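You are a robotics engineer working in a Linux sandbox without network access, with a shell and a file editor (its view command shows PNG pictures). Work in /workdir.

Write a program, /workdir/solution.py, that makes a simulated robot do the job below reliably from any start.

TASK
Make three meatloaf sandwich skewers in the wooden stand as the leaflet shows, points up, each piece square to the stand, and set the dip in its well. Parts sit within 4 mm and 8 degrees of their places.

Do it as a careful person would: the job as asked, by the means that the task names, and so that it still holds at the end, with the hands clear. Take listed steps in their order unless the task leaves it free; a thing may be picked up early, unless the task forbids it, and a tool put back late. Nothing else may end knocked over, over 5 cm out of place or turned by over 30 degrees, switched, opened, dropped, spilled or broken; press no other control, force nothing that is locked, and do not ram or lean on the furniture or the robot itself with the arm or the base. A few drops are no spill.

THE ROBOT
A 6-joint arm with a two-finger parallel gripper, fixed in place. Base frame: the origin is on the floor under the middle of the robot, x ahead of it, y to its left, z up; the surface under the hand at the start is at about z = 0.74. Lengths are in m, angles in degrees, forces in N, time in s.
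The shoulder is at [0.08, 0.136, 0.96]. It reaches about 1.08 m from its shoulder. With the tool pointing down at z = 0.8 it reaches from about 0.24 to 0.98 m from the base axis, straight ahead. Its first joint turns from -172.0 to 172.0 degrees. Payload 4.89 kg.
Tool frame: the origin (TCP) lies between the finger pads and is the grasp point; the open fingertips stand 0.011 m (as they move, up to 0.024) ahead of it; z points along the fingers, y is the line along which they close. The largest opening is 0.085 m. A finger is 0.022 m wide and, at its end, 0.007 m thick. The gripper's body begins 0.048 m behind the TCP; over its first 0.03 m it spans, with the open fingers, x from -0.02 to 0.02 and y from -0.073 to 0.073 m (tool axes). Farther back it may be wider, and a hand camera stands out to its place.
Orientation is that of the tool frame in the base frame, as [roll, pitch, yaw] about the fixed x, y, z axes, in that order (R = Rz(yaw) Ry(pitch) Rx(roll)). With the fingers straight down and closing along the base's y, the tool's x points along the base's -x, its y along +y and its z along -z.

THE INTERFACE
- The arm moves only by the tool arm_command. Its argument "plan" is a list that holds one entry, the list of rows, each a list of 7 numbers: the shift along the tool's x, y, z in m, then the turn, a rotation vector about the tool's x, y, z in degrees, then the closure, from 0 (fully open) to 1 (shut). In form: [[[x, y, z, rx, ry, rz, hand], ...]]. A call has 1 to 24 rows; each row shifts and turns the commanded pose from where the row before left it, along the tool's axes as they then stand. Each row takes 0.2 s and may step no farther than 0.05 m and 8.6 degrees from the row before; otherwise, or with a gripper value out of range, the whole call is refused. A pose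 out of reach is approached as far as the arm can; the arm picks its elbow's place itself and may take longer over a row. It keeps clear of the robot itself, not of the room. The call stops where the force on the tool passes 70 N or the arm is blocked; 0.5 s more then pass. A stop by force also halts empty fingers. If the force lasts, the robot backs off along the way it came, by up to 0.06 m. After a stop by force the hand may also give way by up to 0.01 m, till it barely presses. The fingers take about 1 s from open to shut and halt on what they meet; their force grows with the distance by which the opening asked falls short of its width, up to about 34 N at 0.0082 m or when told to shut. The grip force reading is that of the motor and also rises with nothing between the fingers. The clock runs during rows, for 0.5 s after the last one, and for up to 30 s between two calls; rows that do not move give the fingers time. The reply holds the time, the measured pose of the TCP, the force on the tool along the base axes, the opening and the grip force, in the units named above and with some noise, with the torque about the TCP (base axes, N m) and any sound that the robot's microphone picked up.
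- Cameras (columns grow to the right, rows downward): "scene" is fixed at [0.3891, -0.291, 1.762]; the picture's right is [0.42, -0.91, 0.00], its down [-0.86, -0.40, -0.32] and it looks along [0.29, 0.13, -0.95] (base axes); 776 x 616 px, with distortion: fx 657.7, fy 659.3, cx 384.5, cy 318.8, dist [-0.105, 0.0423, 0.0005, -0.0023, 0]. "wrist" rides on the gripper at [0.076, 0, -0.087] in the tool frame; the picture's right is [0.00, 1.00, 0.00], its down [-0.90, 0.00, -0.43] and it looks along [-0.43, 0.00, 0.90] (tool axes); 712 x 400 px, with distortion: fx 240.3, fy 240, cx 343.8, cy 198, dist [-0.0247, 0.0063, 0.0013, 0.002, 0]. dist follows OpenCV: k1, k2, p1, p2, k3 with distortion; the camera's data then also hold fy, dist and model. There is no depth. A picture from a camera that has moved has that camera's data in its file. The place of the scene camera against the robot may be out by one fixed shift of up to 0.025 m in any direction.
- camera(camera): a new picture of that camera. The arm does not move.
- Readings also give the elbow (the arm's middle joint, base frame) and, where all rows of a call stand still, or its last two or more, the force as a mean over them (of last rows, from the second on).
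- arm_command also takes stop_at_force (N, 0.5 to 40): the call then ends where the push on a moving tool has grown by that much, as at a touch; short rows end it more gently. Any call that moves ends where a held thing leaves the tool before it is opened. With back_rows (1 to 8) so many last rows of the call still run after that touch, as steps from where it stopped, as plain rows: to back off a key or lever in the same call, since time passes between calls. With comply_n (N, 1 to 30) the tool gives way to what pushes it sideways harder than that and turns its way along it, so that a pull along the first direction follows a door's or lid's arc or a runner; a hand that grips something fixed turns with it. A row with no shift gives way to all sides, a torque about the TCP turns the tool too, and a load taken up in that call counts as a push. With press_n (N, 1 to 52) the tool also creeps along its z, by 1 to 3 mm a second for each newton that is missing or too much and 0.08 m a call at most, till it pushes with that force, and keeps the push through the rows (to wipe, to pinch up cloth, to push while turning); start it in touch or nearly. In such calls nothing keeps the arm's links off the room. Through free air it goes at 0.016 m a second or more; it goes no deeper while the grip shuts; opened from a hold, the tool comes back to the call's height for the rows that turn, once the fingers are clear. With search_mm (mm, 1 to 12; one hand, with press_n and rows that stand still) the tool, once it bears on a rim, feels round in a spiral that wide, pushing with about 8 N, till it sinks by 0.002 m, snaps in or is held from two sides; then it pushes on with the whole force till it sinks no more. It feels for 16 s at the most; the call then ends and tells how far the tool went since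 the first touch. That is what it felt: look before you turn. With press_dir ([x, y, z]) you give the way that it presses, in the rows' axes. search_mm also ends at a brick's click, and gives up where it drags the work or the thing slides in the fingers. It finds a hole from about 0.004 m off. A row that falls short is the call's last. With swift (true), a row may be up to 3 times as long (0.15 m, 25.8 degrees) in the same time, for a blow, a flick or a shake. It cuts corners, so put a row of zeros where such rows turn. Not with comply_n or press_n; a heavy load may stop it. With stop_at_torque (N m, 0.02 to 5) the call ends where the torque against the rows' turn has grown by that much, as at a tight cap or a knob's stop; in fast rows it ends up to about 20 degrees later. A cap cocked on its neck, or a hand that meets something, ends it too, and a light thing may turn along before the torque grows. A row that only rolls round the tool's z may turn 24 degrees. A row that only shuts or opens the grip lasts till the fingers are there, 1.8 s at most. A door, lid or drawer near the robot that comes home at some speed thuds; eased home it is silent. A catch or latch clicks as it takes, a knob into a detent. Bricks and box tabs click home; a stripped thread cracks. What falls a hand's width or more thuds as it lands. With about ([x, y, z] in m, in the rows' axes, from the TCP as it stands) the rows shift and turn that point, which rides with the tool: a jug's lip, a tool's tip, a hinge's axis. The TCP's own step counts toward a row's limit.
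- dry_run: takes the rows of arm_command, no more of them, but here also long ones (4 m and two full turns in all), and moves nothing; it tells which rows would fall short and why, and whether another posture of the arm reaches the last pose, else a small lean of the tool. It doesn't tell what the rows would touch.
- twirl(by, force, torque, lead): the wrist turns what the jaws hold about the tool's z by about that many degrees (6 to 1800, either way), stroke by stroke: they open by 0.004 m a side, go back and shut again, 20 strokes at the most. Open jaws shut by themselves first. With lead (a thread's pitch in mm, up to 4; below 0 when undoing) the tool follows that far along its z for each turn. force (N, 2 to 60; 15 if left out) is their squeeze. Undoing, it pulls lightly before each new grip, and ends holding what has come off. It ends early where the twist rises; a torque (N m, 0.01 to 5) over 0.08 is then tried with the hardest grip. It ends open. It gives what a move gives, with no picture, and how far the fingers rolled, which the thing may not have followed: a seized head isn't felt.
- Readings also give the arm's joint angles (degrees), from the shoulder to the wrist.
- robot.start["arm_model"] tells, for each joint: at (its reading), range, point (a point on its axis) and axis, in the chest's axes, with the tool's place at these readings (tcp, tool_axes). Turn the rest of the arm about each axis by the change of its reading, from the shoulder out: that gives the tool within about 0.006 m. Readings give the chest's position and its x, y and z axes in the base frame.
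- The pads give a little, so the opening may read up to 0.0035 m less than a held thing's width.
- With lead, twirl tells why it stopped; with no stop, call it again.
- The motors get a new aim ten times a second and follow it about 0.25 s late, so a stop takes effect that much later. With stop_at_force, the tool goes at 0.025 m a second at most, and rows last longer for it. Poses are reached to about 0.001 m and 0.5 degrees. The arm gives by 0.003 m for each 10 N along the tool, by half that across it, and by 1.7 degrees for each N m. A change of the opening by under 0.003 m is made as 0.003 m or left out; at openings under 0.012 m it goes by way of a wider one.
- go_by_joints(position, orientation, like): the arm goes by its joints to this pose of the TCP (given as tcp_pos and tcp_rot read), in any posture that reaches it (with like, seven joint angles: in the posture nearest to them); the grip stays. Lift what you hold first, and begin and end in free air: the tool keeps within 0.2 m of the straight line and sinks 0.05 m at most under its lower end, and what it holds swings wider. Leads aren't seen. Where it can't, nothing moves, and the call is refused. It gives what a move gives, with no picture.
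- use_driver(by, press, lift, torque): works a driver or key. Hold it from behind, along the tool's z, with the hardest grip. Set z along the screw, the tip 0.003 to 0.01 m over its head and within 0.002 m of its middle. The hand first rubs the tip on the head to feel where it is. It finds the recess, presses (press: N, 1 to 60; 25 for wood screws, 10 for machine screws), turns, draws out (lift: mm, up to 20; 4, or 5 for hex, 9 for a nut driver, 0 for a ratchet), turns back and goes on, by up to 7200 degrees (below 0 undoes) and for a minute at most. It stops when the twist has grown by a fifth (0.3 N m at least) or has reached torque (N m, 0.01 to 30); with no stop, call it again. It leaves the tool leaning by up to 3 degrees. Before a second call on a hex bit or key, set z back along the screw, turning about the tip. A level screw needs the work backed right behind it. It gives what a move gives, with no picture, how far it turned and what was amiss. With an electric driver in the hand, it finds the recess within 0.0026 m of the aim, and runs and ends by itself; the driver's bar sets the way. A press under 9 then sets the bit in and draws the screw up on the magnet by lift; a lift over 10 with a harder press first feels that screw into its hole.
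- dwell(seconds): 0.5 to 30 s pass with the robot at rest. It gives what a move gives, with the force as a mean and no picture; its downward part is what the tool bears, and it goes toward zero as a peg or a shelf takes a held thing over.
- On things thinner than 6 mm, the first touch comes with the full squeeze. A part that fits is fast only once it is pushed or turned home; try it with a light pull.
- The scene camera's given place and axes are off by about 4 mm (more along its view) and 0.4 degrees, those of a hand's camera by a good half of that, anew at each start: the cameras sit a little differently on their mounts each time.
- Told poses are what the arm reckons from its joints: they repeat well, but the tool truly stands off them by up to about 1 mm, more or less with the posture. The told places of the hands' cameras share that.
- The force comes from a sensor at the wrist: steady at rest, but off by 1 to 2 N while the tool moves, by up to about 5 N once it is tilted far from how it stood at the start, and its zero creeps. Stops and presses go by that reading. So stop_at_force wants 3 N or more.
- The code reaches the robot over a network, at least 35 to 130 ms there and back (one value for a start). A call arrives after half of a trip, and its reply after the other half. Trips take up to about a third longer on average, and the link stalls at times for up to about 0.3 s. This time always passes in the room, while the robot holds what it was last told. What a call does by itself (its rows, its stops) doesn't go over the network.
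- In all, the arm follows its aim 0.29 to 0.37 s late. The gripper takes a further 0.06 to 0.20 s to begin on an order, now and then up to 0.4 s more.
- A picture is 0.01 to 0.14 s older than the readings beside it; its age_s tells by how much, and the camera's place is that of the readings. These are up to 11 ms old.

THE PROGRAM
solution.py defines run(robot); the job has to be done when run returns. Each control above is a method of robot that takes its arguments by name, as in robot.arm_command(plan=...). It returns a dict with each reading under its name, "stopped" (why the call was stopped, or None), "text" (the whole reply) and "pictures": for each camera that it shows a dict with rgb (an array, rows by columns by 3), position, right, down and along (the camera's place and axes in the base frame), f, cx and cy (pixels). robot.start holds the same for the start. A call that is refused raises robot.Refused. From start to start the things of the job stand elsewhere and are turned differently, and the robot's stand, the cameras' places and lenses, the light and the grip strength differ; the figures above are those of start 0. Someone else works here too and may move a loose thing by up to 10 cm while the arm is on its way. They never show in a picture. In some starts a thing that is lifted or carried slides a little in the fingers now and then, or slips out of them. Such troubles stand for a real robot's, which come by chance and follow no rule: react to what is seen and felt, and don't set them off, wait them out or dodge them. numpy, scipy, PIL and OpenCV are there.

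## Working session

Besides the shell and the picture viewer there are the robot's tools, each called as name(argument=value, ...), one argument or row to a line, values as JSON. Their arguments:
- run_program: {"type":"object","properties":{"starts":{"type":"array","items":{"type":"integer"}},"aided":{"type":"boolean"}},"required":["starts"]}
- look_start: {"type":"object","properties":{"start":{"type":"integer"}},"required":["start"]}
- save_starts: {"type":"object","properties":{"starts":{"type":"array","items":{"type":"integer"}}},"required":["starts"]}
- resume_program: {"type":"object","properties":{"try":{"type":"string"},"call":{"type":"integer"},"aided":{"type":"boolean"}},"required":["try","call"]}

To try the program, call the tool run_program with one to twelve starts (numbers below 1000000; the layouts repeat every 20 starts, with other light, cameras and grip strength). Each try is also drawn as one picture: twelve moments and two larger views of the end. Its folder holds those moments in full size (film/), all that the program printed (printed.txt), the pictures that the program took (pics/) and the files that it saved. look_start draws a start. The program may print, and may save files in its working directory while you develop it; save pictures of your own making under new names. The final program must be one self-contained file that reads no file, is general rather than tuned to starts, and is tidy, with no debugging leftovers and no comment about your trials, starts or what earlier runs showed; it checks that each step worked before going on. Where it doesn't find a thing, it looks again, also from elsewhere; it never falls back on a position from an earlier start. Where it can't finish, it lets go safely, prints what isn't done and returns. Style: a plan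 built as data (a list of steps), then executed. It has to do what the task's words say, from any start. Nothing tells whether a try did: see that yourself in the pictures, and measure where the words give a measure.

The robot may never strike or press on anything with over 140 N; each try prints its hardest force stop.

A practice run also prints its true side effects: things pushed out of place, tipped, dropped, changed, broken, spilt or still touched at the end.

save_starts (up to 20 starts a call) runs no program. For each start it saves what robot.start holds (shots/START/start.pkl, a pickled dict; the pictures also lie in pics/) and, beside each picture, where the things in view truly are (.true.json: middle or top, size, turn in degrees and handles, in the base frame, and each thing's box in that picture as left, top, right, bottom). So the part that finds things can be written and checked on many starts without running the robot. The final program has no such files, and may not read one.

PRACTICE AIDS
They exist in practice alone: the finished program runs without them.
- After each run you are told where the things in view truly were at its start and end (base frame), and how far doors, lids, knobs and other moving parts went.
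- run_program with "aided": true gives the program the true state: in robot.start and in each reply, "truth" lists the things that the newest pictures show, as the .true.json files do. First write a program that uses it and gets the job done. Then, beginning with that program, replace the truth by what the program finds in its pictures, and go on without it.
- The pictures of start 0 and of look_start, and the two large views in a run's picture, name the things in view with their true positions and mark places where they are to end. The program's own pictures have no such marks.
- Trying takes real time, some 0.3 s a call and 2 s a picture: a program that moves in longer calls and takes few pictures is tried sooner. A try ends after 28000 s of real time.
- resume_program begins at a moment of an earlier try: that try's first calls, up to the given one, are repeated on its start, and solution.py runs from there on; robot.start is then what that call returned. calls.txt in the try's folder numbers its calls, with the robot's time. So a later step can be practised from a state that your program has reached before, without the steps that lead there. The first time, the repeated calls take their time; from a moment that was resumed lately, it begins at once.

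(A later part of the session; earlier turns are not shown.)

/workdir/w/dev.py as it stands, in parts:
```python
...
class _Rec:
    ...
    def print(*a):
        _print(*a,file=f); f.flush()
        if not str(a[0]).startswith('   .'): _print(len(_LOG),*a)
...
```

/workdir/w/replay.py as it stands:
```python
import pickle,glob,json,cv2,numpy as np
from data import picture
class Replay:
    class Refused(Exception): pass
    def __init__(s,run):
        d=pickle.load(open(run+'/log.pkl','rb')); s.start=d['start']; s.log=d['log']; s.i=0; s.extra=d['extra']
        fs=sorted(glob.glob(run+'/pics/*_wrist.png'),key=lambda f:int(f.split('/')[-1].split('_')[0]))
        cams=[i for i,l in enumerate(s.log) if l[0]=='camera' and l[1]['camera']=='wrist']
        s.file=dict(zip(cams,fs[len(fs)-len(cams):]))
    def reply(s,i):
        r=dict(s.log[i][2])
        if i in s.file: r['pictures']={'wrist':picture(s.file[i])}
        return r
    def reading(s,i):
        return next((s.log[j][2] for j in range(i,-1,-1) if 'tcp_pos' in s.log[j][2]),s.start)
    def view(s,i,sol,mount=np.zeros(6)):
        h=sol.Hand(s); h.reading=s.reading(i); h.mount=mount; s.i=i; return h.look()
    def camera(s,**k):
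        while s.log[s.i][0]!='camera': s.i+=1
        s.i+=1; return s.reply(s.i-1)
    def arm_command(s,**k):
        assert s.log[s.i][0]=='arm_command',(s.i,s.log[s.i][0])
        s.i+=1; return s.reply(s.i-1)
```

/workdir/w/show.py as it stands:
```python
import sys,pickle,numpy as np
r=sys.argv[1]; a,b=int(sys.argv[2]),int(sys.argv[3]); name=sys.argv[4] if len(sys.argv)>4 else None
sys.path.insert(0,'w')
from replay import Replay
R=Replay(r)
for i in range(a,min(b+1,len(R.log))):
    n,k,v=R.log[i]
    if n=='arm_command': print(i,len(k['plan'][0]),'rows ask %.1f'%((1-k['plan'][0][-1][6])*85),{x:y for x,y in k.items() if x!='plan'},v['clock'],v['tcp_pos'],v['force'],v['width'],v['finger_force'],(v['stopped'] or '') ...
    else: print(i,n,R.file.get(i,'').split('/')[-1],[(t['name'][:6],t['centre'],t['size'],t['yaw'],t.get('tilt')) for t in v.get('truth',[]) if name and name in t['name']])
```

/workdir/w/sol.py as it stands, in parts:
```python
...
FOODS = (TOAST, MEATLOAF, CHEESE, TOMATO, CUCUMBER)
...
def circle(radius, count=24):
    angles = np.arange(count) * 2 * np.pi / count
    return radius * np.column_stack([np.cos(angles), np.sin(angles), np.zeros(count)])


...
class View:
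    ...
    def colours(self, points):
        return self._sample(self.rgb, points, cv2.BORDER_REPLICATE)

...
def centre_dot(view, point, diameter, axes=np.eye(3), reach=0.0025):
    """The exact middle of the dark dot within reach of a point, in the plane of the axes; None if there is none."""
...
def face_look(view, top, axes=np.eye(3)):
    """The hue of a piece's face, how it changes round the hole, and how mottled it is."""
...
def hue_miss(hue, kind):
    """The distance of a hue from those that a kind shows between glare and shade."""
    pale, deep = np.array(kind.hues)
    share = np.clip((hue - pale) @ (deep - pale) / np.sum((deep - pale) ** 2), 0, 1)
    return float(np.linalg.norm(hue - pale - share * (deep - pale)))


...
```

```bash
cd /workdir && grep -n "" runs/015_start42/full.txt | awk -F: '{print}' | sed -n '/layer 3/,$p' | cut -c1-220 | head -90
```

```text
109:   . 384 STEP thread tomato on skewer 1 as layer 3 531.5
110:   . 390 fit_stand [-0.125  -0.3125  0.0938] 0.67
111:   . 390 shaft [-0.4 -0.8] [-0.1719  1.7189] [0.4604 0.3875 0.321 ] [0.4825 0.422  0.3293]
112:   . 394 take tomato [ 0.6395 -0.6562  0.7494] yaw 0.0 tilt 0.0 heading -3.0 lean 0.0 open 58.0 merit 6.0
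113:   . 398 lies_as_known (array([ 0.1875, -0.3125,  0.    ]), array([0.614]))
114:   . 402 grip tomato 44.1 0.0429 2.2 [0.2, -0.5, 1.2]
115:   . 403 load tomato [ 0.1941 -0.     14.3441] [-0.125  -0.5625  0.0004] 2.2
116:   . 405 load tomato [ 0.0691 -0.5625 14.3445] [-0.125   0.375   0.0004] 1.4
117:   . 406 load tomato [ 0.0691 -0.5625 14.3445] [-0.0625  0.375   0.0002] 1.4
118:   . 408 load tomato [ 0.0066 -0.1875 14.3447] [-0.0625 -0.25    0.0002] 1.4
119:   . 410 load tomato [ 0.0066 -0.1875 14.3447] [-0.2187 -0.2187  0.0008] 1.2
120:   . 412 load tomato [ 0.0066 -0.1875 14.3447] [-0.5    -0.1875  0.0017] 1.4
121:   . 414 load tomato [ 0.0066 -0.1875 14.3447] [-0.5625  0.25    0.002 ] 1.3
122:   . 415 load tomato [ 0.0066 -0.1875 14.3447] [-0.3437  0.0937  0.0012] 1.3
123:   . 417 load tomato [-0.3372 -0.0937 14.3459] [-0.0625 -0.125   0.0002] 1.6
124:   . 419 load tomato [-0.3372 -0.0937 14.3459] [-0.4844  0.0156  0.0017] 0.7
125:   . 421 load tomato [-0.3372 -0.0937 14.3459] [ 0.0312  0.125  -0.0001] 1.3
126:   . 422 load tomato [-0.3372 -0.0937 14.3459] [ 0.0312  0.125  -0.0001] 1.3
127:   . 424 release [-0.46    0.2336 -0.8541] [0.2, 0.1, -0.1]
128:   . 431 fit_stand [-0.375  -0.5625 -0.2063] 0.63
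129:   . 431 fit_stacked tomato [-0.6094  0.8813  0.7406] 0.0 0.64 [ 0.957  -0.3583] 0.02
130:   . 431 STEP thread cheese on skewer 2 as layer 3 588.4
131:   . 437 fit_stand [-0.25   -0.9375 -0.1125] 0.65
132:   . 437 shaft [ 0.8 -0.4] [-0.8594  1.3751] [0.4049 0.3984 0.3454] [0.406  0.4029 0.3464]
133:   . 454 look_everywhere 6 []
134:   . 459 take cheese [ 0.743  -0.5139  0.7615] yaw 6.5 tilt 0.0 heading 6.5 lean 0.0 open 59.0 merit 5.9
135:   . 463 lies_as_known (array([ 0.125 , -0.3125,  0.    ]), array([0.6198]))
136:   . 467 grip cheese 44.9 0.0464 5.5 [0.2, 0.2, 0.3]
137:   . 468 load cheese [-0.1066 -0.     12.9142] [-0.5312 -0.5    -0.0019] 5.5
138:   . 470 load cheese [-0.6379 -0.5    12.9124] [0.25   0.4063 0.0009] 5.1
139:   . 475 load cheese [-0.3879 -0.0937 12.9133] [2.7812 0.2188 0.0097] 5.0
140:thread cheese on skewer 2 as layer 3: the cheese has slid in the fingers
141:   . 475 lay_at cheese [ 0.5038 -0.1648  0.7616]
142:   . 479 stopped stopped in row 13: the force on the tool changed by as much  [0.3, 0.1, 0.2] [ 0.5037 -0.166   0.7779] 0.0464 5.0
143:   . 486 fit_stand [-0.25   -0.75    0.0937] 0.64
144:   . 486 fit_stacked cheese [-1.8375  0.7125 -0.825 ] 0.9375 0.59 [ 0.3047 -0.2034] 0.61
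145:   . 486 STEP thread cheese on skewer 2 as layer 3 666.0
146:   . 492 fit_stand [-0.125  -0.8125 -0.075 ] 0.65
147:   . 492 shaft [ 0.8 -0.8] [-0.6875  1.7189] [0.3166 0.4103 0.3903] [0.328  0.4116 0.3932]
148:thread cheese on skewer 2 as layer 3: the cheese is not where it was
149:   . 500 fit_stand [ 0.     -0.875  -0.3094] 0.65
150:   . 500 fit_stacked cheese [-2.4    1.5    0.075] -0.75 0.58 [ 0.3035 -0.2007] 0.61
151:   . 506 fit_stand [-0.25   -0.5312  0.1219] 0.66
152:   . 506 fit_stacked cheese [ 2.3719  1.7344 -0.3281] -0.0234375 0.4 [ 0.3159 -0.2016] 0.61
153:   . 506 STEP thread cheese on skewer 2 as layer 3 686.3
154:   . 512 fit_stand [-0.1875 -0.7812 -0.0938] 0.65
155:   . 512 shaft [ 0.4 -1.2] [-0.6875  2.0626] [0.3055 0.4253 0.392 ] [0.3159 0.4256 0.3941]
156:   . 529 look_everywhere 6 []
157:thread cheese on skewer 2 as layer 3: the cheese is not where it was
158:   . 538 fit_stand [-0.0625 -0.6562 -0.3937] 0.64
159:   . 538 fit_stacked cheese [-1.8375  2.9625 -1.0875] 1.875 0.6 [ 0.2999 -0.194 ] 0.62
160:   . 544 fit_stand [-0.375  -0.5938  0.15  ] 0.67
161:   . 544 fit_stacked cheese [ 2.55  1.35 -0.3 ] -1.875 0.39 [ 0.3106 -0.2007] 0.61
162:   . 544 STEP thread cheese on skewer 2 as layer 3 735.7
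163:   . 550 fit_stand [-0.4375 -0.6875 -0.1125] 0.65
164:   . 550 shaft [ 0.8 -0.8] [-0.8594  1.7189] [0.4053 0.4137 0.3272] [0.4076 0.4238 0.3284]
165:   . 567 look_everywhere 6 []
166:thread cheese on skewer 2 as layer 3: the cheese is not where it was
167:   . 576 fit_stand [-0.375  -0.875  -0.0375] 0.64
168:   . 576 fit_stacked cheese [-2.2687  1.2    -0.    ] 0.09375 0.6 [ 0.3044 -0.1969] 0.62
169:   . 582 fit_stand [-0.1875 -0.8125  0.15  ] 0.67
170:   . 582 fit_stacked cheese [ 2.4375  0.7313 -1.1438] -0.421875 0.39 [ 0.3133 -0.2077] 0.61
171:   . 582 STEP thread cheese on skewer 2 as layer 3 785.0
172:   . 588 fit_stand [-0.375 -0.875 -0.15 ] 0.65
173:   . 588 shaft [ 0.4 -1.2] [-0.6875  1.8908] [0.3918 0.413  0.3262] [0.3944 0.417  0.3319]
174:   . 605 look_everywhere 6 []
175:thread cheese on skewer 2 as layer 3: the cheese is not where it was
176:   . 614 fit_stand [-0.375  -0.875   0.0187] 0.64
177:   . 614 fit_stacked cheese [-2.55   0.825 -0.075] 0.0 0.61 [ 0.3076 -0.198 ] 0.62
178:   . 620 fit_stand [-0.4375 -0.5625  0.225 ] 0.66
179:   . 620 fit_stacked cheese [ 2.6812  1.3313 -0.2625] -1.546875 0.39 [ 0.3136 -0.2011] 0.61
180:   . 620 STEP thread cheese on skewer 2 as layer 3 832.7
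181:   . 626 fit_stand [-0.3125 -0.8125 -0.0562] 0.65
182:   . 626 shaft [ 0.4 -1.2] [-0.6875  1.8908] [0.4    0.4278 0.3102] [0.4014 0.4283 0.321 ]
183:   . 643 look_everywhere 6 []
184:thread cheese on skewer 2 as layer 3: the cheese is not where it was
185:   . 652 fit_stand [ 0.125  -0.9375 -0.3281] 0.64
186:   . 652 fit_stacked cheese [-1.5562  2.25   -1.1812] -0.140625 0.6 [ 0.3037 -0.1981] 0.61
187:   . 658 fit_stand [-0.4375 -0.75    0.15  ] 0.67
188:   . 658 fit_stacked cheese [ 2.4187  0.9563 -0.2625] -0.234375 0.38 [ 0.3147 -0.202 ] 0.61
189:Not done: thread cheese on skewer 2 as layer 3; thread cucumber on skewer 3 as layer 3; thread toast on skewer 1 as layer 4; thread toast on skewer 2 as layer 4; thread toast on skewer 3 as layer 4; set the dip in it
```

```bash
cd /workdir && for r in 41 46; do echo == $r; grep -B6 -A4 "slid in\|slipped" runs/015_start$r/full.txt | cut -c1-200; done
```

```text
== 41
   . 199 take toast [0.728  0.2212 0.7662] yaw 65.5 tilt 0.0 heading -24.5 lean 0.0 open 58.0 merit 5.9
   . 203 lies_as_known (array([ 0.125, -0.25 ,  0.   ]), array([0.5945]))
   . 207 grip toast 43.3 0.0448 3.4 [-0.7, -0.1, 0.6]
   . 208 load toast [ 0.2825 -0.     12.3417] [-0.375   0.1875  0.0007] 3.4
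   . 210 load toast [-0.0925  0.1875 12.3423] [ 0.0312  0.125  -0.0001] 4.2
   . 215 load toast [-0.0613  0.3125 12.3423] [ 4.3437 -0.1562 -0.0076] 3.9
thread toast on skewer 2 as layer 1: the toast has slid in the fingers
   . 215 lay_at toast [ 0.5543 -0.0647  0.7659]
   . 217 stopped stopped in row 4: the held thing left the tool; the commande [-0.4, 0.5, 0.1] [ 0.554  -0.0647  0.8106] 0.0432 0.0
   . 218 load toast [-0.0613  0.3125 12.3423] None 0.0
free the hand: the toast slipped out of the fingers
   . 223 fit_stand [ 0.0625  0.1875 -0.1313] 0.74
   . 223 fit_stacked toast [ 3.6     0.2063 -0.9938] 42.75 0.17 [ 0.3089 -0.3035] 0.17
   . 229 fit_stand [ 0.      0.3125 -0.0187] 0.74
   . 229 fit_stacked toast [ 3.9    3.    -0.375] 42.1875 0.15 [ 0.2751 -0.2511] 0.18
--
   . 429 take meatloaf [ 0.7901 -0.4868  0.7554] yaw 82.5 tilt 0.0 heading 82.5 lean 0.0 open 57.0 merit 5.7
   . 433 lies_as_known (array([ 0.875 , -0.0938,  0.    ]), array([0.7155]))
   . 437 grip meatloaf 42.3 0.044 4.7 [0.0, 0.4, 0.0]
   . 438 load meatloaf [-0.0849  0.     10.8524] [-1.     -0.2812  0.    ] 4.7
   . 440 load meatloaf [-1.0849 -0.2812 10.8524] [-0.375  0.375 -0.   ] 4.7
   . 445 load meatloaf [-1.4599  0.0938 10.8524] [ 2.7813 -0.25    0.    ] 4.0
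thread meatloaf on skewer 3 as layer 2: the meatloaf has slid in the fingers
   . 445 lay_at meatloaf [ 0.5543 -0.1147  0.7679]
   . 449 stopped stopped in row 13: the force on the tool changed by as much  [0.2, 0.0, 0.1] [ 0.5548 -0.1157  0.7812] 0.044 4.5
   . 456 fit_stand [0.   0.   0.15] 0.67
   . 456 fit_stacked meatloaf [-3.4125  4.425  -1.425 ] -17.0625 0.41 [ 0.2875 -0.5643] 0.24
--
   . 550 take cheese [ 0.598  -0.5031  0.7501] yaw 5.0 tilt 0.0 heading 5.0 lean 0.0 open 59.0 merit 6.0
   . 554 lies_as_known (array([0.125 , 0.0937, 0.    ]), array([0.6532]))
   . 558 grip cheese 44.9 0.0467 3.5 [-0.1, -0.2, 0.7]
   . 559 load cheese [-0.0172 -0.     14.8566] [-0.25    0.0625  0.0004] 3.5
   . 560 stopped stopped in row 4: the held thing left the tool; the commande [0.2, 0.1, -0.7] [ 0.5977 -0.5027  0.7965] 0.0451 0.1
   . 561 load cheese [-0.2672  0.0625 14.857 ] None 0.1
thread cheese on skewer 2 as layer 3: the cheese slipped out of the fingers
   . 566 fit_stand [ 0.0625  0.0625 -0.2062] 0.67
   . 566 fit_stacked cheese [-2.0625  0.9375  0.5625] 1.5 0.63 [ 0.3361 -0.2437] 0.58
   . 572 fit_stand [ 0.      0.3125 -0.0375] 0.72
   . 572 fit_stacked cheese [ 1.5375  1.5375 -0.1125] 1.3125 0.41 [ 0.3299 -0.2299] 0.59
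== 46
   . 261 lies_as_known (array([0.4375, 0.25  , 0.    ]), array([0.6235]))
   . 265 grip meatloaf 42.3 0.0441 3.8 [-0.7, -0.9, 0.4]
   . 266 load meatloaf [ 0.1747 -0.     11.2381] [-0.125   0.6875 -0.0004] 3.8
   . 268 load meatloaf [ 0.0497  0.6875 11.2377] [0.1562 0.125  0.0005] 3.4
   . 270 stopped stopped in row 8: the held thing left the tool; the commande [0.0, -0.4, 0.0] [ 0.635  -0.3302  0.8233] 0.0423 0.0
   . 271 load meatloaf [ 0.206   0.8125 11.2382] None 0.0
thread meatloaf on skewer 1 as layer 2: the meatloaf slipped out of the fingers
   . 276 fit_stand [ 0.0938 -0.0312  0.0094] 0.69
   . 276 fit_stacked meatloaf [ 4.575 -1.875  0.   ] 1.5 0.41 [ 0.2834 -0.4837] 0.18
   . 282 fit_stand [-0.1562  0.     -0.0563] 0.72
   . 282 fit_stacked meatloaf [-1.875 -3.975 -1.35 ] -1.78125 0.46 [ 0.2818 -0.5046] 0.2
--
   . 479 load tomato [ 0.457   0.5937 14.6158] [-0.      0.1875 -0.    ] 1.0
   . 481 load tomato [ 0.457   0.7812 14.6158] [-0.125  -0.1875 -0.0002] 0.5
   . 483 load tomato [ 0.457   0.7812 14.6158] [ 1.875  -0.1875  0.0033] 0.6
   . 485 load tomato [ 0.457   0.7812 14.6158] [ 2.1875 -0.125   0.0038] 0.7
   . 487 load tomato [ 0.457   0.7812 14.6158] [ 2.2187 -0.3125  0.0039] 0.3
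   . 488 load tomato [ 0.457   0.7812 14.6158] [ 2.2187 -0.3125  0.0039] 0.3
thread tomato on skewer 1 as layer 3: the tomato has slid in the fingers
   . 488 lay_at tomato [ 0.5554 -0.0953  0.7619]
   . 490 load tomato [ 0.457   0.7812 14.6158] [ 2.125  -0.1875  0.0037] 0.5
   . 492 load tomato [ 0.457   0.7812 14.6158] [ 2.1562 -0.25    0.0038] 0.2
   . 494 load tomato [ 0.457   0.7812 14.6158] [ 2.4375 -0.0469  0.0043] 1.3
--
   . 637 take toast [0.8142 0.077  0.7626] yaw 37.1 tilt 17.4 heading 34.5 lean 0.0 open 58.0 merit 5.9
   . 641 lies_as_known (array([-0.    ,  0.3438,  0.    ]), array([0.5161]))
   . 645 grip toast 43.3 0.0448 2.8 [-0.3, 1.3, 1.1]
   . 646 load toast [ 0.3518  0.     11.3337] [-0.1562  0.5312 -0.    ] 2.8
   . 648 load toast [ 0.1956  0.5312 11.3337] [-0.0625  0.25   -0.    ] 2.9
   . 653 load toast [ 0.1331  0.7813 11.3337] [ 4.3125 -0.875   0.0011] 2.6
thread toast on skewer 1 as layer 4: the toast has slid in the fingers
   . 653 lay_at toast [ 0.5554 -0.0953  0.7659]
   . 657 stopped stopped in row 10: the force on the tool changed by as much  [-0.1, 0.4, 0.2] [ 0.5563 -0.0949  0.7838] 0.0448 3.3
   . 664 fit_stand [-0.1875 -0.125   0.2437] 0.62
   . 664 fit_stacked toast [-2.4 -0.6 -0.9] -15.75 0.4 [ 1.0596 -0.4056] 0.72
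```

```bash
cd /workdir && python3 w/show.py runs/015_start42 468 497 cheese | cut -c1-250; head -12 runs/015_start42/full.txt | cut -c1-250
```

```text
468 4 rows ask 44.9 {} 640.3 [0.7428, -0.5137, 0.8068] [-0.2, 0.3, -0.8] 0.0464 5.1  {}
469 camera 517_wrist.png [('cheese', [0.744, -0.512, 0.789], [0.047, 0.047, 0.01], -83.0, 0)]
470 2 rows ask 44.9 {} 641.8 [0.7426, -0.5136, 0.8186] [-0.1, -0.1, -0.4] 0.0464 5.2  {}
471 7 rows ask 44.9 {} 644.1 [0.6714, -0.3279, 0.8182] [0.1, 0.1, -0.5] 0.0464 5.1  {}
472 3 rows ask 44.9 {} 645.4 [0.6714, -0.328, 0.8998] [-0.3, 0.3, -0.5] 0.0464 5.2  {}
473 7 rows ask 44.9 {} 647.5 [0.6085, -0.1645, 0.8991] [-0.4, -0.2, -0.4] 0.0464 5.0  {}
474 camera 522_wrist.png [('cheese', [0.609, -0.163, 0.878], [0.047, 0.047, 0.01], 0.0, 1)]
475 4 rows ask 44.9 {} 649.3 [0.5035, -0.1657, 0.8989] [0.0, -0.1, -0.3] 0.0464 5.2  {}
476 4 rows ask 44.9 {} 650.8 [0.5032, -0.1655, 0.8068] [0.1, 0.1, -0.1] 0.0464 5.4  {}
477 6 rows ask 44.9 {'stop_at_force': 3.5} 652.7 [0.5036, -0.1657, 0.7882] [0.0, 0.1, -0.3] 0.0464 5.8  {}
478 13 rows ask 44.9 {'stop_at_force': 3.5} 655.9 [0.5037, -0.166, 0.7779] [0.3, 0.1, 0.2] 0.0464 5.0 stopped in row 13: the force on the tool changed by as much as was ask {}
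479 2 rows ask 57.0 {} 657.2 [0.5037, -0.166, 0.7779] [0.2, -0.1, -0.2] 0.0573 0.1  {}
480 4 rows ask 57.0 {} 658.8 [0.5037, -0.1657, 0.808] [0.0, 0.0, -0.3] 0.0573 0.1  {}
481 4 rows ask 57.0 {} 660.4 [0.5036, -0.1658, 0.9054] [0.3, -0.1, 0.0] 0.0573 0.2  {}
482 14 rows ask 57.0 {} 663.9 [0.6155, -0.2553, 0.9058] [0.0, 0.0, -0.3] 0.0573 0.1  {}
483 camera 532_wrist.png [('cheese', [0.504, -0.165, 0.757], [0.047, 0.047, 0.01], 0.0, 0)]
484 5 rows ask 57.0 {} 666.0 [0.6156, -0.0754, 0.9058] [-0.1, 0.1, 0.0] 0.0573 0.0  {}
485 camera 534_wrist.png [('cheese', [0.504, -0.165, 0.757], [0.047, 0.047, 0.01], 0.0, 0)]
486 2 rows ask 57.0 {} 667.6 [0.6251, -0.0815, 0.906] [-0.4, 0.1, -0.1] 0.0573 0.0  {}
487 camera 536_wrist.png [('cheese', [0.504, -0.165, 0.757], [0.047, 0.047, 0.01], 0.0, 0)]
488 3 rows ask 57.0 {} 669.2 [0.6203, -0.1658, 0.906] [-0.3, 0.1, 0.3] 0.0573 0.0  {}
489 camera 538_wrist.png [('cheese', [0.504, -0.165, 0.757], [0.047, 0.047, 0.01], 0.0, 0)]
490 3 rows ask 57.0 {} 670.7 [0.6254, -0.2507, 0.9054] [0.1, -0.2, 0.0] 0.0573 0.0  {}
491 camera 540_wrist.png [('cheese', [0.504, -0.165, 0.757], [0.047, 0.047, 0.01], 0.0, 0)]
492 4 rows ask 57.0 {} 672.6 [0.5098, -0.2549, 0.9058] [0.1, -0.3, 0.0] 0.0573 0.0  {}
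493 camera 542_wrist.png [('cheese', [0.504, -0.165, 0.757], [0.047, 0.047, 0.01], 0.0, 0)]
494 6 rows ask 57.0 {} 674.7 [0.5097, -0.0744, 0.9055] [0.2, -0.4, -0.1] 0.0573 0.0  {}
495 camera 544_wrist.png [('cheese', [0.504, -0.165, 0.757], [0.047, 0.047, 0.01], 0.0, 0)]
496 4 rows ask 57.0 {} 676.6 [0.6157, -0.0754, 0.9055] [-0.3, 0.0, -0.2] 0.0573 0.1  {}
497 camera 546_wrist.png [('cheese', [0.504, -0.165, 0.757], [0.047, 0.047, 0.01], 0.0, 0)]
   . 0 STEP find the stand 0.0
   . 21 stand [ 0.6093 -0.2058  0.7756] -0.013618559989413005 [-0.4495  0.0534 -0.2727] [-0.2742 -0.0162  0.3084]
   . 21 STEP find the rack and the parts 26.0
   . 38 rack score 0.5528738607662077 [np.float64(0.39794008216531906)]
   . 38 stock 14 [] [-0.0285  0.0208] [ 0.1005  0.029  -0.004 ]
   . 38 STEP stand skewer 1 in its hole 46.8
   . 45 fit_stand [ 0.5938 -0.25    0.0656] 0.7
   . 45 shaft [0. 0.] [ 0.3438 -1.547 ] [0.4091 0.4148 0.5291] [0.4102 0.417  0.5302]
   . 51 grip skewer 0.0 0.0045 38.5 [-0.1, 0.9, 0.3]
   . 56 hole [ 0.0893 -0.1786  0.    ]
   . 61 sunk (0.0, 0.0) [ 0.6516 -0.3042  2.7046] [  0.6689  -0.6869 -18.4968] [0.1, 0.4, 0.4]
   . 70 fit_stand [-0.25   -0.6875  0.0187] 0.69
```

```bash
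cd /workdir && python3 - <<'E'
import cv2,numpy as np
ims=[cv2.imread('runs/015_start42/pics/%d_wrist.png'%i) for i in (542,544,517,522)]
cv2.imwrite('w/a.png',np.vstack([np.hstack(ims[:2]),np.hstack(ims[2:])]))
E
```

```text
(no output)
```

View /workdir/w/a.png

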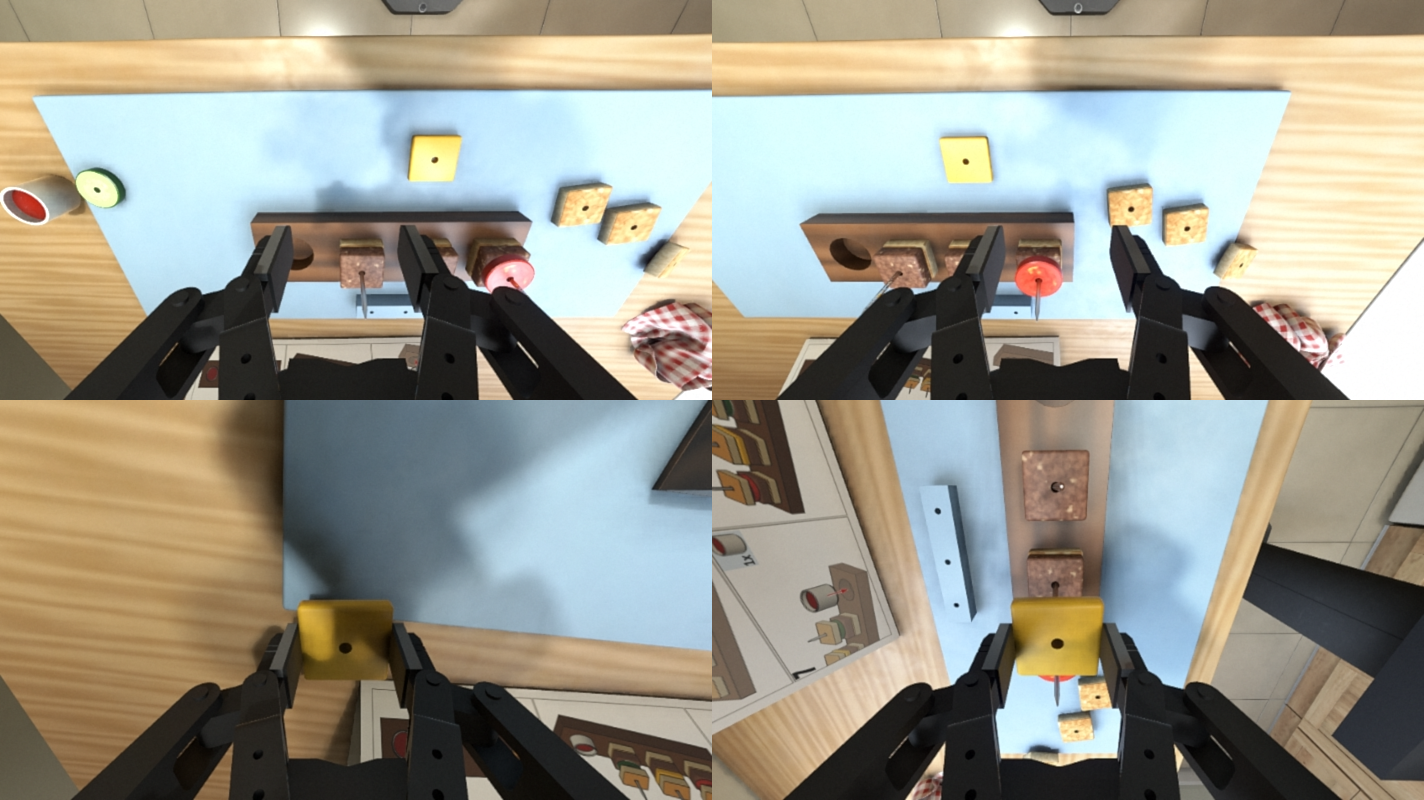

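```bash
cd /workdir && cat w/t_hues.py; cat w/data.py | head -40; cat > w/t1.py <<'E'
import sys; sys.path.insert(0,'w')
import sol; from sol import *
from replay import Replay
np.set_printoptions(precision=3,suppress=True)
R=Replay('runs/015_start42')
m=np.r_[np.array([-0.4495,0.0534,-0.2727])/1e3,np.radians([-0.2742,-0.0162,0.3084])]
for i in (483,485,487,489,491,493,495):
    v=R.view(i,sol,m)
    p=np.array([0.504,-0.165,0.7616])
    d=centre_dot(v,p,0.007)
    print(i,d,face_look(v,p),np.median(v.colours(p+circle(0.012)),0), [round(hue_miss(face_look(v,p)[0],k),2) for k in FOODS])
E
python3 w/t1.py
```

```text
import sys,numpy as np,cv2,re,glob,pickle,os
sys.path.insert(0,'w')
import sol
from replay import Replay
from multiprocessing import Pool
def work(r):
    R=Replay(r); txt=open(r+'/full.txt').read()
    m=re.search(r'stand \[(.*?)\] (\S+) \[(.*?)\] \[(.*?)\]',txt); f=lambda s:np.array(s.split(),float)
    mount=np.r_[f(m[3])/1e3,np.radians(f(m[4]))]
    cast=f(re.search(r'stock \d+ \[.*?\] \[(.*?)\]',txt)[1])
    out=[]
    for i in sorted(R.file)[:230]:
        T=[t for t in R.log[i][2].get('truth',[]) if t['name'].split()[0] in ('toast','meatloaf','cheese','tomato','cucumber')]
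        if not T or i<21: continue
        v=R.view(i,sol,mount)
        for t in T:
            P=np.array(t['centre'])+[0,0,t['size'][2]/2]
            d=P-v.position
            if np.hypot(*d[:2])>1.1*-d[2] or not v.sees(P+sol.circle(.016,8)).all() or P[2]>0.775: continue
            dots=sol.find_dots(v,sol.plane_grid(P,(0.012,0.012),0.001),0.007)
            if dots:
                h,u,mo=sol.face_look(v,dots[0])
                out.append((t['name'].split()[0],r,i,tuple(t['centre']),t.get('tilt'),h-cast,u,mo,np.linalg.norm(d)))
    return out
rs=[r for r in sorted(glob.glob('runs/01[1-9]_*')) if os.path.exists(r+'/full.txt') and 'stock' in open(r+'/full.txt').read()]
res=sum(Pool(2).map(work,rs),[])
pickle.dump(res,open('w/hues.pkl','wb'))
im=np.full((900,1000,3),255,np.uint8)
col=dict(toast=(0,140,255),meatloaf=(60,60,120),cheese=(0,210,210),tomato=(0,0,255),cucumber=(0,160,0))
pt=lambda h:(int(250+h[0]*500),int(60-h[1]*500))
for x in np.arange(-.4,1.5,.2): cv2.line(im,pt((x,.1)),pt((x,-1.7)),(230,230,230)); cv2.putText(im,'%.1f'%x,pt((x,.05)),0,.4,(0,0,0))
for y in np.arange(-1.6,.1,.2): cv2.line(im,pt((-.5,y)),pt((1.5,y)),(230,230,230)); cv2.putText(im,'%.1f'%y,pt((-.5,y)),0,.4,(0,0,0))
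for x in res:
    if x[6]<0.15+0.3*np.linalg.norm(x[5])**2: cv2.circle(im,pt(x[5]),2,col[x[0]],-1)
for k in sol.FOODS: cv2.circle(im,pt(k.hue),int(500*.36*np.linalg.norm(k.hue)),(0,0,0),1)
cv2.imwrite('w/a.png',im); print(len(res))
import json,glob,cv2,numpy as np,os
def shots(run):
    log=json.load(open(run+'/log.json'))
    fs=sorted(glob.glob(run+'/pics/*_wrist.png'))[1:]
    assert len(fs)==len(log),(len(fs),len(log))
    for l,f in zip(log,fs): l['file']=f
    return log
def picture(f):
    j=json.load(open(f[:-4]+'.json')); j['rgb']=cv2.imread(f)[:,:,::-1].copy()
    for k in('position','right','down','along','dist'): j[k]=np.array(j[k],float)
    return j
def runs(): return sorted([r for r in glob.glob('runs/00[67]_start*') if os.path.exists(r+'/log.json')],key=lambda r:int(r.split('start')[1]))
483 [ 0.503 -0.166  0.762] (array([ 0.161, -0.889], dtype=float32), np.float32(0.17600505), np.float32(0.0044116974)) [249.226 210.473  83.771] [0.33, 0.59, 0.03, 0.86, 0.45]
485 [ 0.504 -0.166  0.762] (array([ 0.   , -0.408], dtype=float32), np.float32(0.11963553), np.float32(0.0018644333)) [254.856 254.851 168.571] [0.13, 0.34, 0.43, 0.62, 0.1]
487 [ 0.504 -0.166  0.762] (array([ 0.   , -0.415], dtype=float32), np.float32(0.07952148), np.float32(0.0013165474)) [254.833 254.817 163.678] [0.13, 0.35, 0.43, 0.62, 0.1]
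489 [ 0.504 -0.166  0.762] (array([ 0.163, -0.893], dtype=float32), np.float32(0.06333672), np.float32(0.0070462227)) [241.227 205.259  81.455] [0.33, 0.59, 0.03, 0.86, 0.46]
491 [ 0.503 -0.166  0.762] (array([ 0.163, -0.922], dtype=float32), np.float32(0.17950624), np.float32(0.004436493)) [248.721 208.282  80.471] [0.36, 0.62, 0.03, 0.88, 0.48]
493 [ 0.503 -0.166  0.762] (array([ 0.   , -0.353], dtype=float32), np.float32(0.17011416), np.float32(0.0024905205)) [254.971 254.676 177.395] [0.11, 0.3, 0.48, 0.6, 0.08]
495 [ 0.504 -0.166  0.762] (array([ 0.  , -0.43], dtype=float32), np.float32(0.05855635), np.float32(0.0011913776)) [254.933 254.736 164.109] [0.14, 0.36, 0.41, 0.63, 0.1]
```

```bash
cd /workdir && cat w/t_held.py; cat > w/t_slide.py <<'E'
import sys,re,glob; sys.path.insert(0,'w')
import sol; from sol import *
from replay import Replay
np.set_printoptions(precision=1,suppress=True,linewidth=200)
for r in sorted(glob.glob(sys.argv[1])):
    R=Replay(r); last=None
    for l in open(r+'/full.txt'):
        m=re.match(r'\s+\. (\d+) load (\w+) \[(.*?)\] (None|\[.*?\]) (\S+)',l)
        if 'grip' in l: last=None
        if not m: continue
        i=int(m[1])-1; rd=R.reading(i)
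        A=Rotation.from_euler('xyz',rd['tcp_rot'],degrees=True).as_matrix(); p=np.array(rd['tcp_pos'])
        T=[t for t in R.log[i][2].get('truth',[]) if m[2] in t['name']]
        if not T: continue
        t=min(T,key=lambda t:np.linalg.norm(t['centre']-p)); rel=A.T@(t['centre']-p)*1e3
        if last is not None and np.abs(rel-last).max()>1.8: print(r[-7:],i,m[2],rel,'d',rel-last,'tilt',t.get('tilt'),'seen',m[4],'F',m[5])
        last=rel
E
python3 w/t_slide.py 'runs/015*'
```

```text
import sys,pickle,numpy as np
from scipy.spatial.transform import Rotation as Ro
np.set_printoptions(precision=1,suppress=True,linewidth=170)
for r in sys.argv[1:]:
    d=pickle.load(open(r+'/log.pkl','rb')); L=d['log']; rd=None; print(r)
    line=''
    for i,(n,k,v) in enumerate(L):
        if 'tcp_pos' in v:
            rd=v
            if n=='arm_command': ask=(1-k['plan'][0][-1][6])*85
            if v.get('stopped') and 'left' in v['stopped']: line+=' DROP@%d'%i
        if n=='camera' and rd and rd['finger_force']>0.6 and rd['width']*1e3>ask+.4:
            p=np.array(rd['tcp_pos']); A=Ro.from_euler('xyz',rd['tcp_rot'],degrees=True).as_matrix()
            T=[t for t in v.get('truth',[]) if np.linalg.norm(np.array(t['centre'])-p)<0.04]
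            for t in sorted(T,key=lambda t:np.linalg.norm(np.array(t['centre'])-p)-(.03 if ('skewer' in t['name'])==(ask<10) else 0))[:1]:
                if not line: line='%-8s %s ask %.1f w %.1f F %.1f'%(t['name'].split()[0],np.array(t['size'])*1e3,ask,rd['width']*1e3,rd['finger_force'])
                line+=' | %d %s t%s'%(i,A.T@(np.array(t['centre'])-p)*1e3,t.get('tilt',0))
        if line and rd['finger_force']<0.6 and rd['width']*1e3<ask+.9: print(line); line=''
start41 214 toast [ 0.6 -0.1 25. ] d [ 0.4 -0.   4.9] tilt 0 seen [ 4.3437 -0.1562 -0.0076] F 3.9
start41 217 toast [-0.3  1.1 51.6] d [-0.9  1.2 26.6] tilt 0 seen None F 0.0
start41 444 meatloaf [-0.5  0.1 20.8] d [ 0.4 -0.1  2.2] tilt 0 seen [ 2.7813 -0.25    0.    ] F 4.0
start41 560 cheese [-0.2 -0.2 51.5] d [-0.1 -0.1 31.5] tilt 0 seen None F 0.1
start42 474 cheese [-1.6 -0.5 21.1] d [-0.2 -2.1  3.3] tilt 1 seen [2.7812 0.2188 0.0097] F 5.0
start46 270 meatloaf [-61.2 -38.   63.4] d [-61.5 -37.9  43.9] tilt 0 seen None F 0.0
start46 482 tomato [-0.2  0.1 23. ] d [-0.8 -0.1  2.6] tilt 1 seen [ 1.875  -0.1875  0.0033] F 0.6
start46 652 toast [ 0.  -0.5 24.6] d [-0.1 -1.   6.4] tilt 1 seen [ 4.3125 -0.875   0.0011] F 2.6
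```

```bash
cd /workdir && cat > w/t_skew.py <<'E'
import sys,re,glob; sys.path.insert(0,'w')
import sol; from sol import *
from replay import Replay
np.set_printoptions(precision=1,suppress=True,linewidth=200)
for r in sorted(glob.glob(sys.argv[1])):
    try: R=Replay(r)
    except Exception: continue
    out=''; ask=85
    for i,(n,k,v) in enumerate(R.log):
        if n=='arm_command': ask=(1-k['plan'][0][-1][6])*85
        if n!='camera': continue
        rd=R.reading(i)
        A=Rotation.from_euler('xyz',rd['tcp_rot'],degrees=True).as_matrix(); p=np.array(rd['tcp_pos'])
        for name,ok in (('steel',ask<3),('dip',42<ask<43)):
            T=[t for t in v.get('truth',[]) if name in t['name'] and np.linalg.norm(t['centre']-p)<.04]
            if ok and T and rd['finger_force']>1:
                t=min(T,key=lambda t:np.linalg.norm(t['centre']-p)); out+=' %s%d %s'%(name[0],i,A.T@(t['centre']-p)*1e3)
    print(r[-11:],out, [ (i,round(v['clock'])) for i,(n,k,v) in enumerate(R.log) if 'left the' in (v.get('stopped') or '')])
E
python3 w/t_skew.py 'runs/01*'; grep -h sunk runs/015*/full.txt | cut -c1-150
```

```text
011_start41  s91 [ 0.6  0.  20.3] s93 [ 0.2 -0.2 21.1] s97 [-0.2  0.8 20.8] s121 [ 0.6  0.4 20.8] s123 [ 0.5  0.3 20.7] s127 [ 1.  -0.  20.7] s151 [-0.2  0.  20.8] s153 [ 0.1 -0.  20.7] s157 [ 0.2 -0.2 19.8] [(425, 795), (839, 1556), (932, 1724), (1017, 1883), (1275, 2357)]
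011_start42  s50 [-0.4  0.8 20.8] s52 [-1.   1.  20.4] s56 [-0.5  0.6 20.5] s80 [-0.6  1.6 20. ] s82 [-0.5  1.5 19.4] s86 [-0.4  0.7 19.3] s110 [-0.8  1.3 20.1] s112 [-1.1  1.4 19.5] s116 [-1.4  0.6 19.8] d712 [-0.9  0.8 26.4] d714 [-0.8  0.8 26.4] d718 [ 0.4  0.2 26.2] [(386, 570), (438, 644), (479, 706)]
011_start43  s50 [ 0.9  0.7 20. ] s52 [ 0.7 -0.5 20.4] s56 [ 0.6  0.2 20.8] s80 [ 0.8 -0.3 19.8] s82 [ 0.5 -0.2 19.9] s86 [ 0.8  0.2 19.8] s110 [ 0.3 -0.5 19.7] s112 [-0.  -0.3 19.1] s116 [ 0.7 -0.1 19.4] [(387, 537), (389, 541), (412, 573), (414, 576)]
011_start45  s50 [ 0.5 -0.6 20. ] s52 [ 0.  -0.8 20.2] s56 [ 0.1 -0.4 19.8] s80 [ 0.6 -0.7 21.4] s82 [-0.2 -0.6 21.4] s86 [ 0.1 -0.7 20.8] s110 [ 0.8 -0.8 21. ] s112 [ 0.5 -0.8 21.1] s116 [ 0.7 -0.  20.7] [(333, 477), (356, 510), (383, 548), (408, 584), (461, 659)]
011_start46  s50 [ 0.8  0.2 21.3] s52 [ 0.4  0.5 20.8] s56 [ 0.3 -0.  20.7] s80 [ 0.9 -0.1 19.5] s82 [ 0.6 -0.1 19.5] s86 [ 0.6 -0.1 20.1] s110 [-0.4 -0.2 21.1] s112 [-0.5  0.  20.6] s116 [ 0.2  0.4 20.8] []
011_start48  s50 [ 0.4 -0.  20.1] s52 [ 0.6  0.1 20.9] s56 [ 0.1 -0.  21. ] s80 [ 1.1  0.2 20.5] s82 [ 1.2  0.3 19.5] s86 [ 0.9  0.  19.7] s110 [ 0.8 -0.5 20.9] s112 [ 1.  -0.5 20.6] s116 [ 0.8  0.  20.7] [(366, 518), (424, 596), (451, 630), (474, 662), (499, 694)]
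011_start55  s50 [ 0.7  0.4 20.9] s52 [ 0.8  0.4 20.4] s56 [ 0.9 -0.3 20.3] s80 [ 0.3 -0.  19.7] s82 [-0.1  0.2 20.4] s86 [ 0.4  0.4 19.7] s110 [ 0.3 -0.  20.8] s112 [ 0.1 -0.2 20.1] s116 [ 0.8  0.1 19.9] s124 [ 0.  -0.3 19.2] s148 [ 0.5 -0.2 20.7] s150 [ 0.6 -0.2 20.2] s154 [ 1.4 -0.2 20.4] s162 [ 1.1 -0.1 19.9] s170 [ 1.   0.1 18.6] []
011_start58  s50 [ 0.7  0.4 20. ] s52 [ 0.8  0.3 20.1] s56 [-0.   1.  19.9] s80 [ 0.6  0.3 20.9] s82 [ 0.2  0.7 20.7] s86 [ 0.8  0.4 20.3] s110 [-0.7  0.8 20.3] s112 [-0.7  0.9 19.8] s116 [-0.2 -0.1 20. ] [(348, 500), (350, 503), (425, 606)]
015_start41  s76 [ 0.7 -0.1 20.2] s106 [-0.3 -0.2 19.5] s135 [ 0.5  0.3 20.4] d833 [ 0.2  0.1 27.2] d835 [ 0.  -0.2 27.2] d838 [-0.2  0.2 26.6] [(216, 325), (559, 809), (732, 1041), (799, 1133)]
015_start42  s55 [ 0.   0.7 20.3] s86 [-0.6  0.7 20.4] s117 [-0.4  0.2 20.4] []
015_start43  s55 [ 0.7  0.3 20.3] s86 [ 0.6  0.4 20.1] s117 [ 1.   0.6 19.6] d614 [ 0.3 -0.4 26.6] d616 [ 0.   0.5 27. ] d619 [-0.2  0.2 26.4] []
015_start45  s55 [ 0.6 -0.  20.4] s86 [ 1.2 -0.8 20.4] s117 [ 0.7 -0.7 21.2] d647 [ 0.7  0.  26.4] d649 [ 0.6  0.  26.7] d654 [ 0.1 -0.6 26.2] [(614, 808)]
015_start46  s55 [ 0.3 -0.3 20.2] s86 [ 0.6  0.4 20. ] s115 [ 0.4  0.2 20.2] d789 [ 0.8  0.2 26.4] d791 [ 0.6 -0.2 26.8] d794 [ 0.7  0.3 26.6] [(269, 352), (494, 652)]
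015_start55  s55 [ 0.7 -0.4 20.3] s100 [-0.1  0.1 19.9] s129 [ 0.4 -0.1 19.8] d635 [ 0.4  0.2 26.7] d637 [ 0.9  0.2 26.9] d640 [ 0.5 -0.1 26.4] [(392, 516), (523, 668)]
   . 81 sunk (0.0, 0.0) [ 0.3452 -0.0647  3.0044] [  0.445   -0.092  -19.9957] [-0.3, 0.2, -0.2]
   . 110 sunk (0.0, 0.0) [-0.1779 -0.0104  3.1036] [  0.2221  -0.2104 -19.8964] [-0.2, -0.4, -0.2]
   . 141 sunk (0.0, 0.0) [0.3479 0.0238 3.0997] [  0.4213   0.0238 -19.3002] [-0.3, 0.2, 0.1]
   . 844 sunk (0.0, 0.0) [ 0.5235 -1.0867  3.2004] [  0.4235  -0.4867 -19.2996] [-0.1, -0.5, -0.5]
   . 61 sunk (0.0, 0.0) [ 0.6516 -0.3042  2.7046] [  0.6689  -0.6869 -18.4968] [0.1, 0.4, 0.4]
   . 92 sunk (0.0, 0.0) [-0.5393 -0.1792  2.8004] [ -0.3393  -0.0792 -19.4996] [-0.2, 0.2, 0.3]
   . 123 sunk (0.0, 0.0) [-0.0286  0.8886  2.8003] [  0.0714   0.3886 -19.6997] [0.2, 0.1, 0.3]
   . 61 sunk (0.0, 0.0) [ 0.162  -0.4176  3.0993] [  0.362   -0.0176 -19.8007] [-1.0, 0.0, 0.0]
   . 92 sunk (0.0, 0.0) [0.3107 0.827  2.7002] [ -0.1893   0.327  -19.1998] [0.0, 0.3, -0.8]
   . 123 sunk (0.0, 0.0) [0.1394 0.9171 2.9998] [  0.0394   0.4171 -19.7002] [0.0, 0.7, -0.3]
   . 625 sunk (0.0, 0.0) [0.2804 0.1425 3.4037] [  0.3804   0.2425 -19.7963] [-0.3, 0.5, -1.3]
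   . 61 sunk (0.0, 0.0) [0.1039 0.5554 2.9988] [  0.4039   0.3554 -19.2012] [0.5, -0.3, -0.3]
   . 92 sunk (0.0, 0.0) [-0.4226 -0.7297  3.2015] [  0.1774  -0.0297 -20.0985] [0.8, -0.1, 0.5]
   . 123 sunk (0.0, 0.0) [0.2659 0.3722 2.1019] [  0.1818   0.2995 -20.0962] [0.6, -0.7, 0.4]
   . 660 sunk (0.0, 0.0) [-0.046   0.5073  2.7597] [  0.154    0.3073 -19.2403] [0.1, 0.2, -1.1]
   . 61 sunk (0.0, 0.0) [-0.0807  0.1462  3.5007] [ -0.0807  -0.1538 -19.8993] [-0.2, -0.6, -0.1]
   . 90 sunk (0.0, 0.0) [0.1758 0.2466 3.1002] [ -0.0242  -0.1534 -19.8998] [0.7, -0.3, 0.3]
   . 121 sunk (0.0, 0.0) [-0.7911  0.1908  3.1   ] [ -0.4911   0.0908 -18.6   ] [0.1, -0.2, -0.2]
   . 798 sunk (0.0, 0.0) [-0.0836 -0.0706  3.0368] [ -0.1836  -0.2706 -19.5632] [0.1, 0.2, -0.1]
   . 60 sunk (0.0, 0.0) [-0.4288  0.6165  3.0019] [-0.0288  0.8165  0.0019] [-0.2, 0.1, 0.2]
   . 65 sunk (-0.0011, 0.0) [-2.1288 -0.5835  2.7019] [-2.0288 -0.5835 -0.1981] [-0.6, 0.2, -0.1]
   . 69 sunk (0.0011, 0.0) [0.7712 0.1165 2.9019] [1.5712 0.1165 0.0019] [-0.2, -0.3, -0.1]
   . 75 sunk (0.0, -0.001) [-0.5288 -0.8835  2.8019] [  0.2712  -1.2835 -19.4981] [-0.2, -0.3, 0.1]
   . 104 sunk (0.0, 0.0) [0.0557 0.3008 2.9012] [ -0.1443  -0.5992 -19.9988] [-0.4, -0.1, 0.1]
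   . 135 sunk (0.0, 0.0) [0.489  0.1046 3.9002] [  0.189   -0.1954 -19.9998] [-0.3, -0.3, 0.2]
   . 644 sunk (0.0, 0.0) [-0.0158 -0.0788  2.8078] [ -0.2158   0.1212 -19.7922] [-2.0, 0.5, 0.4]
```

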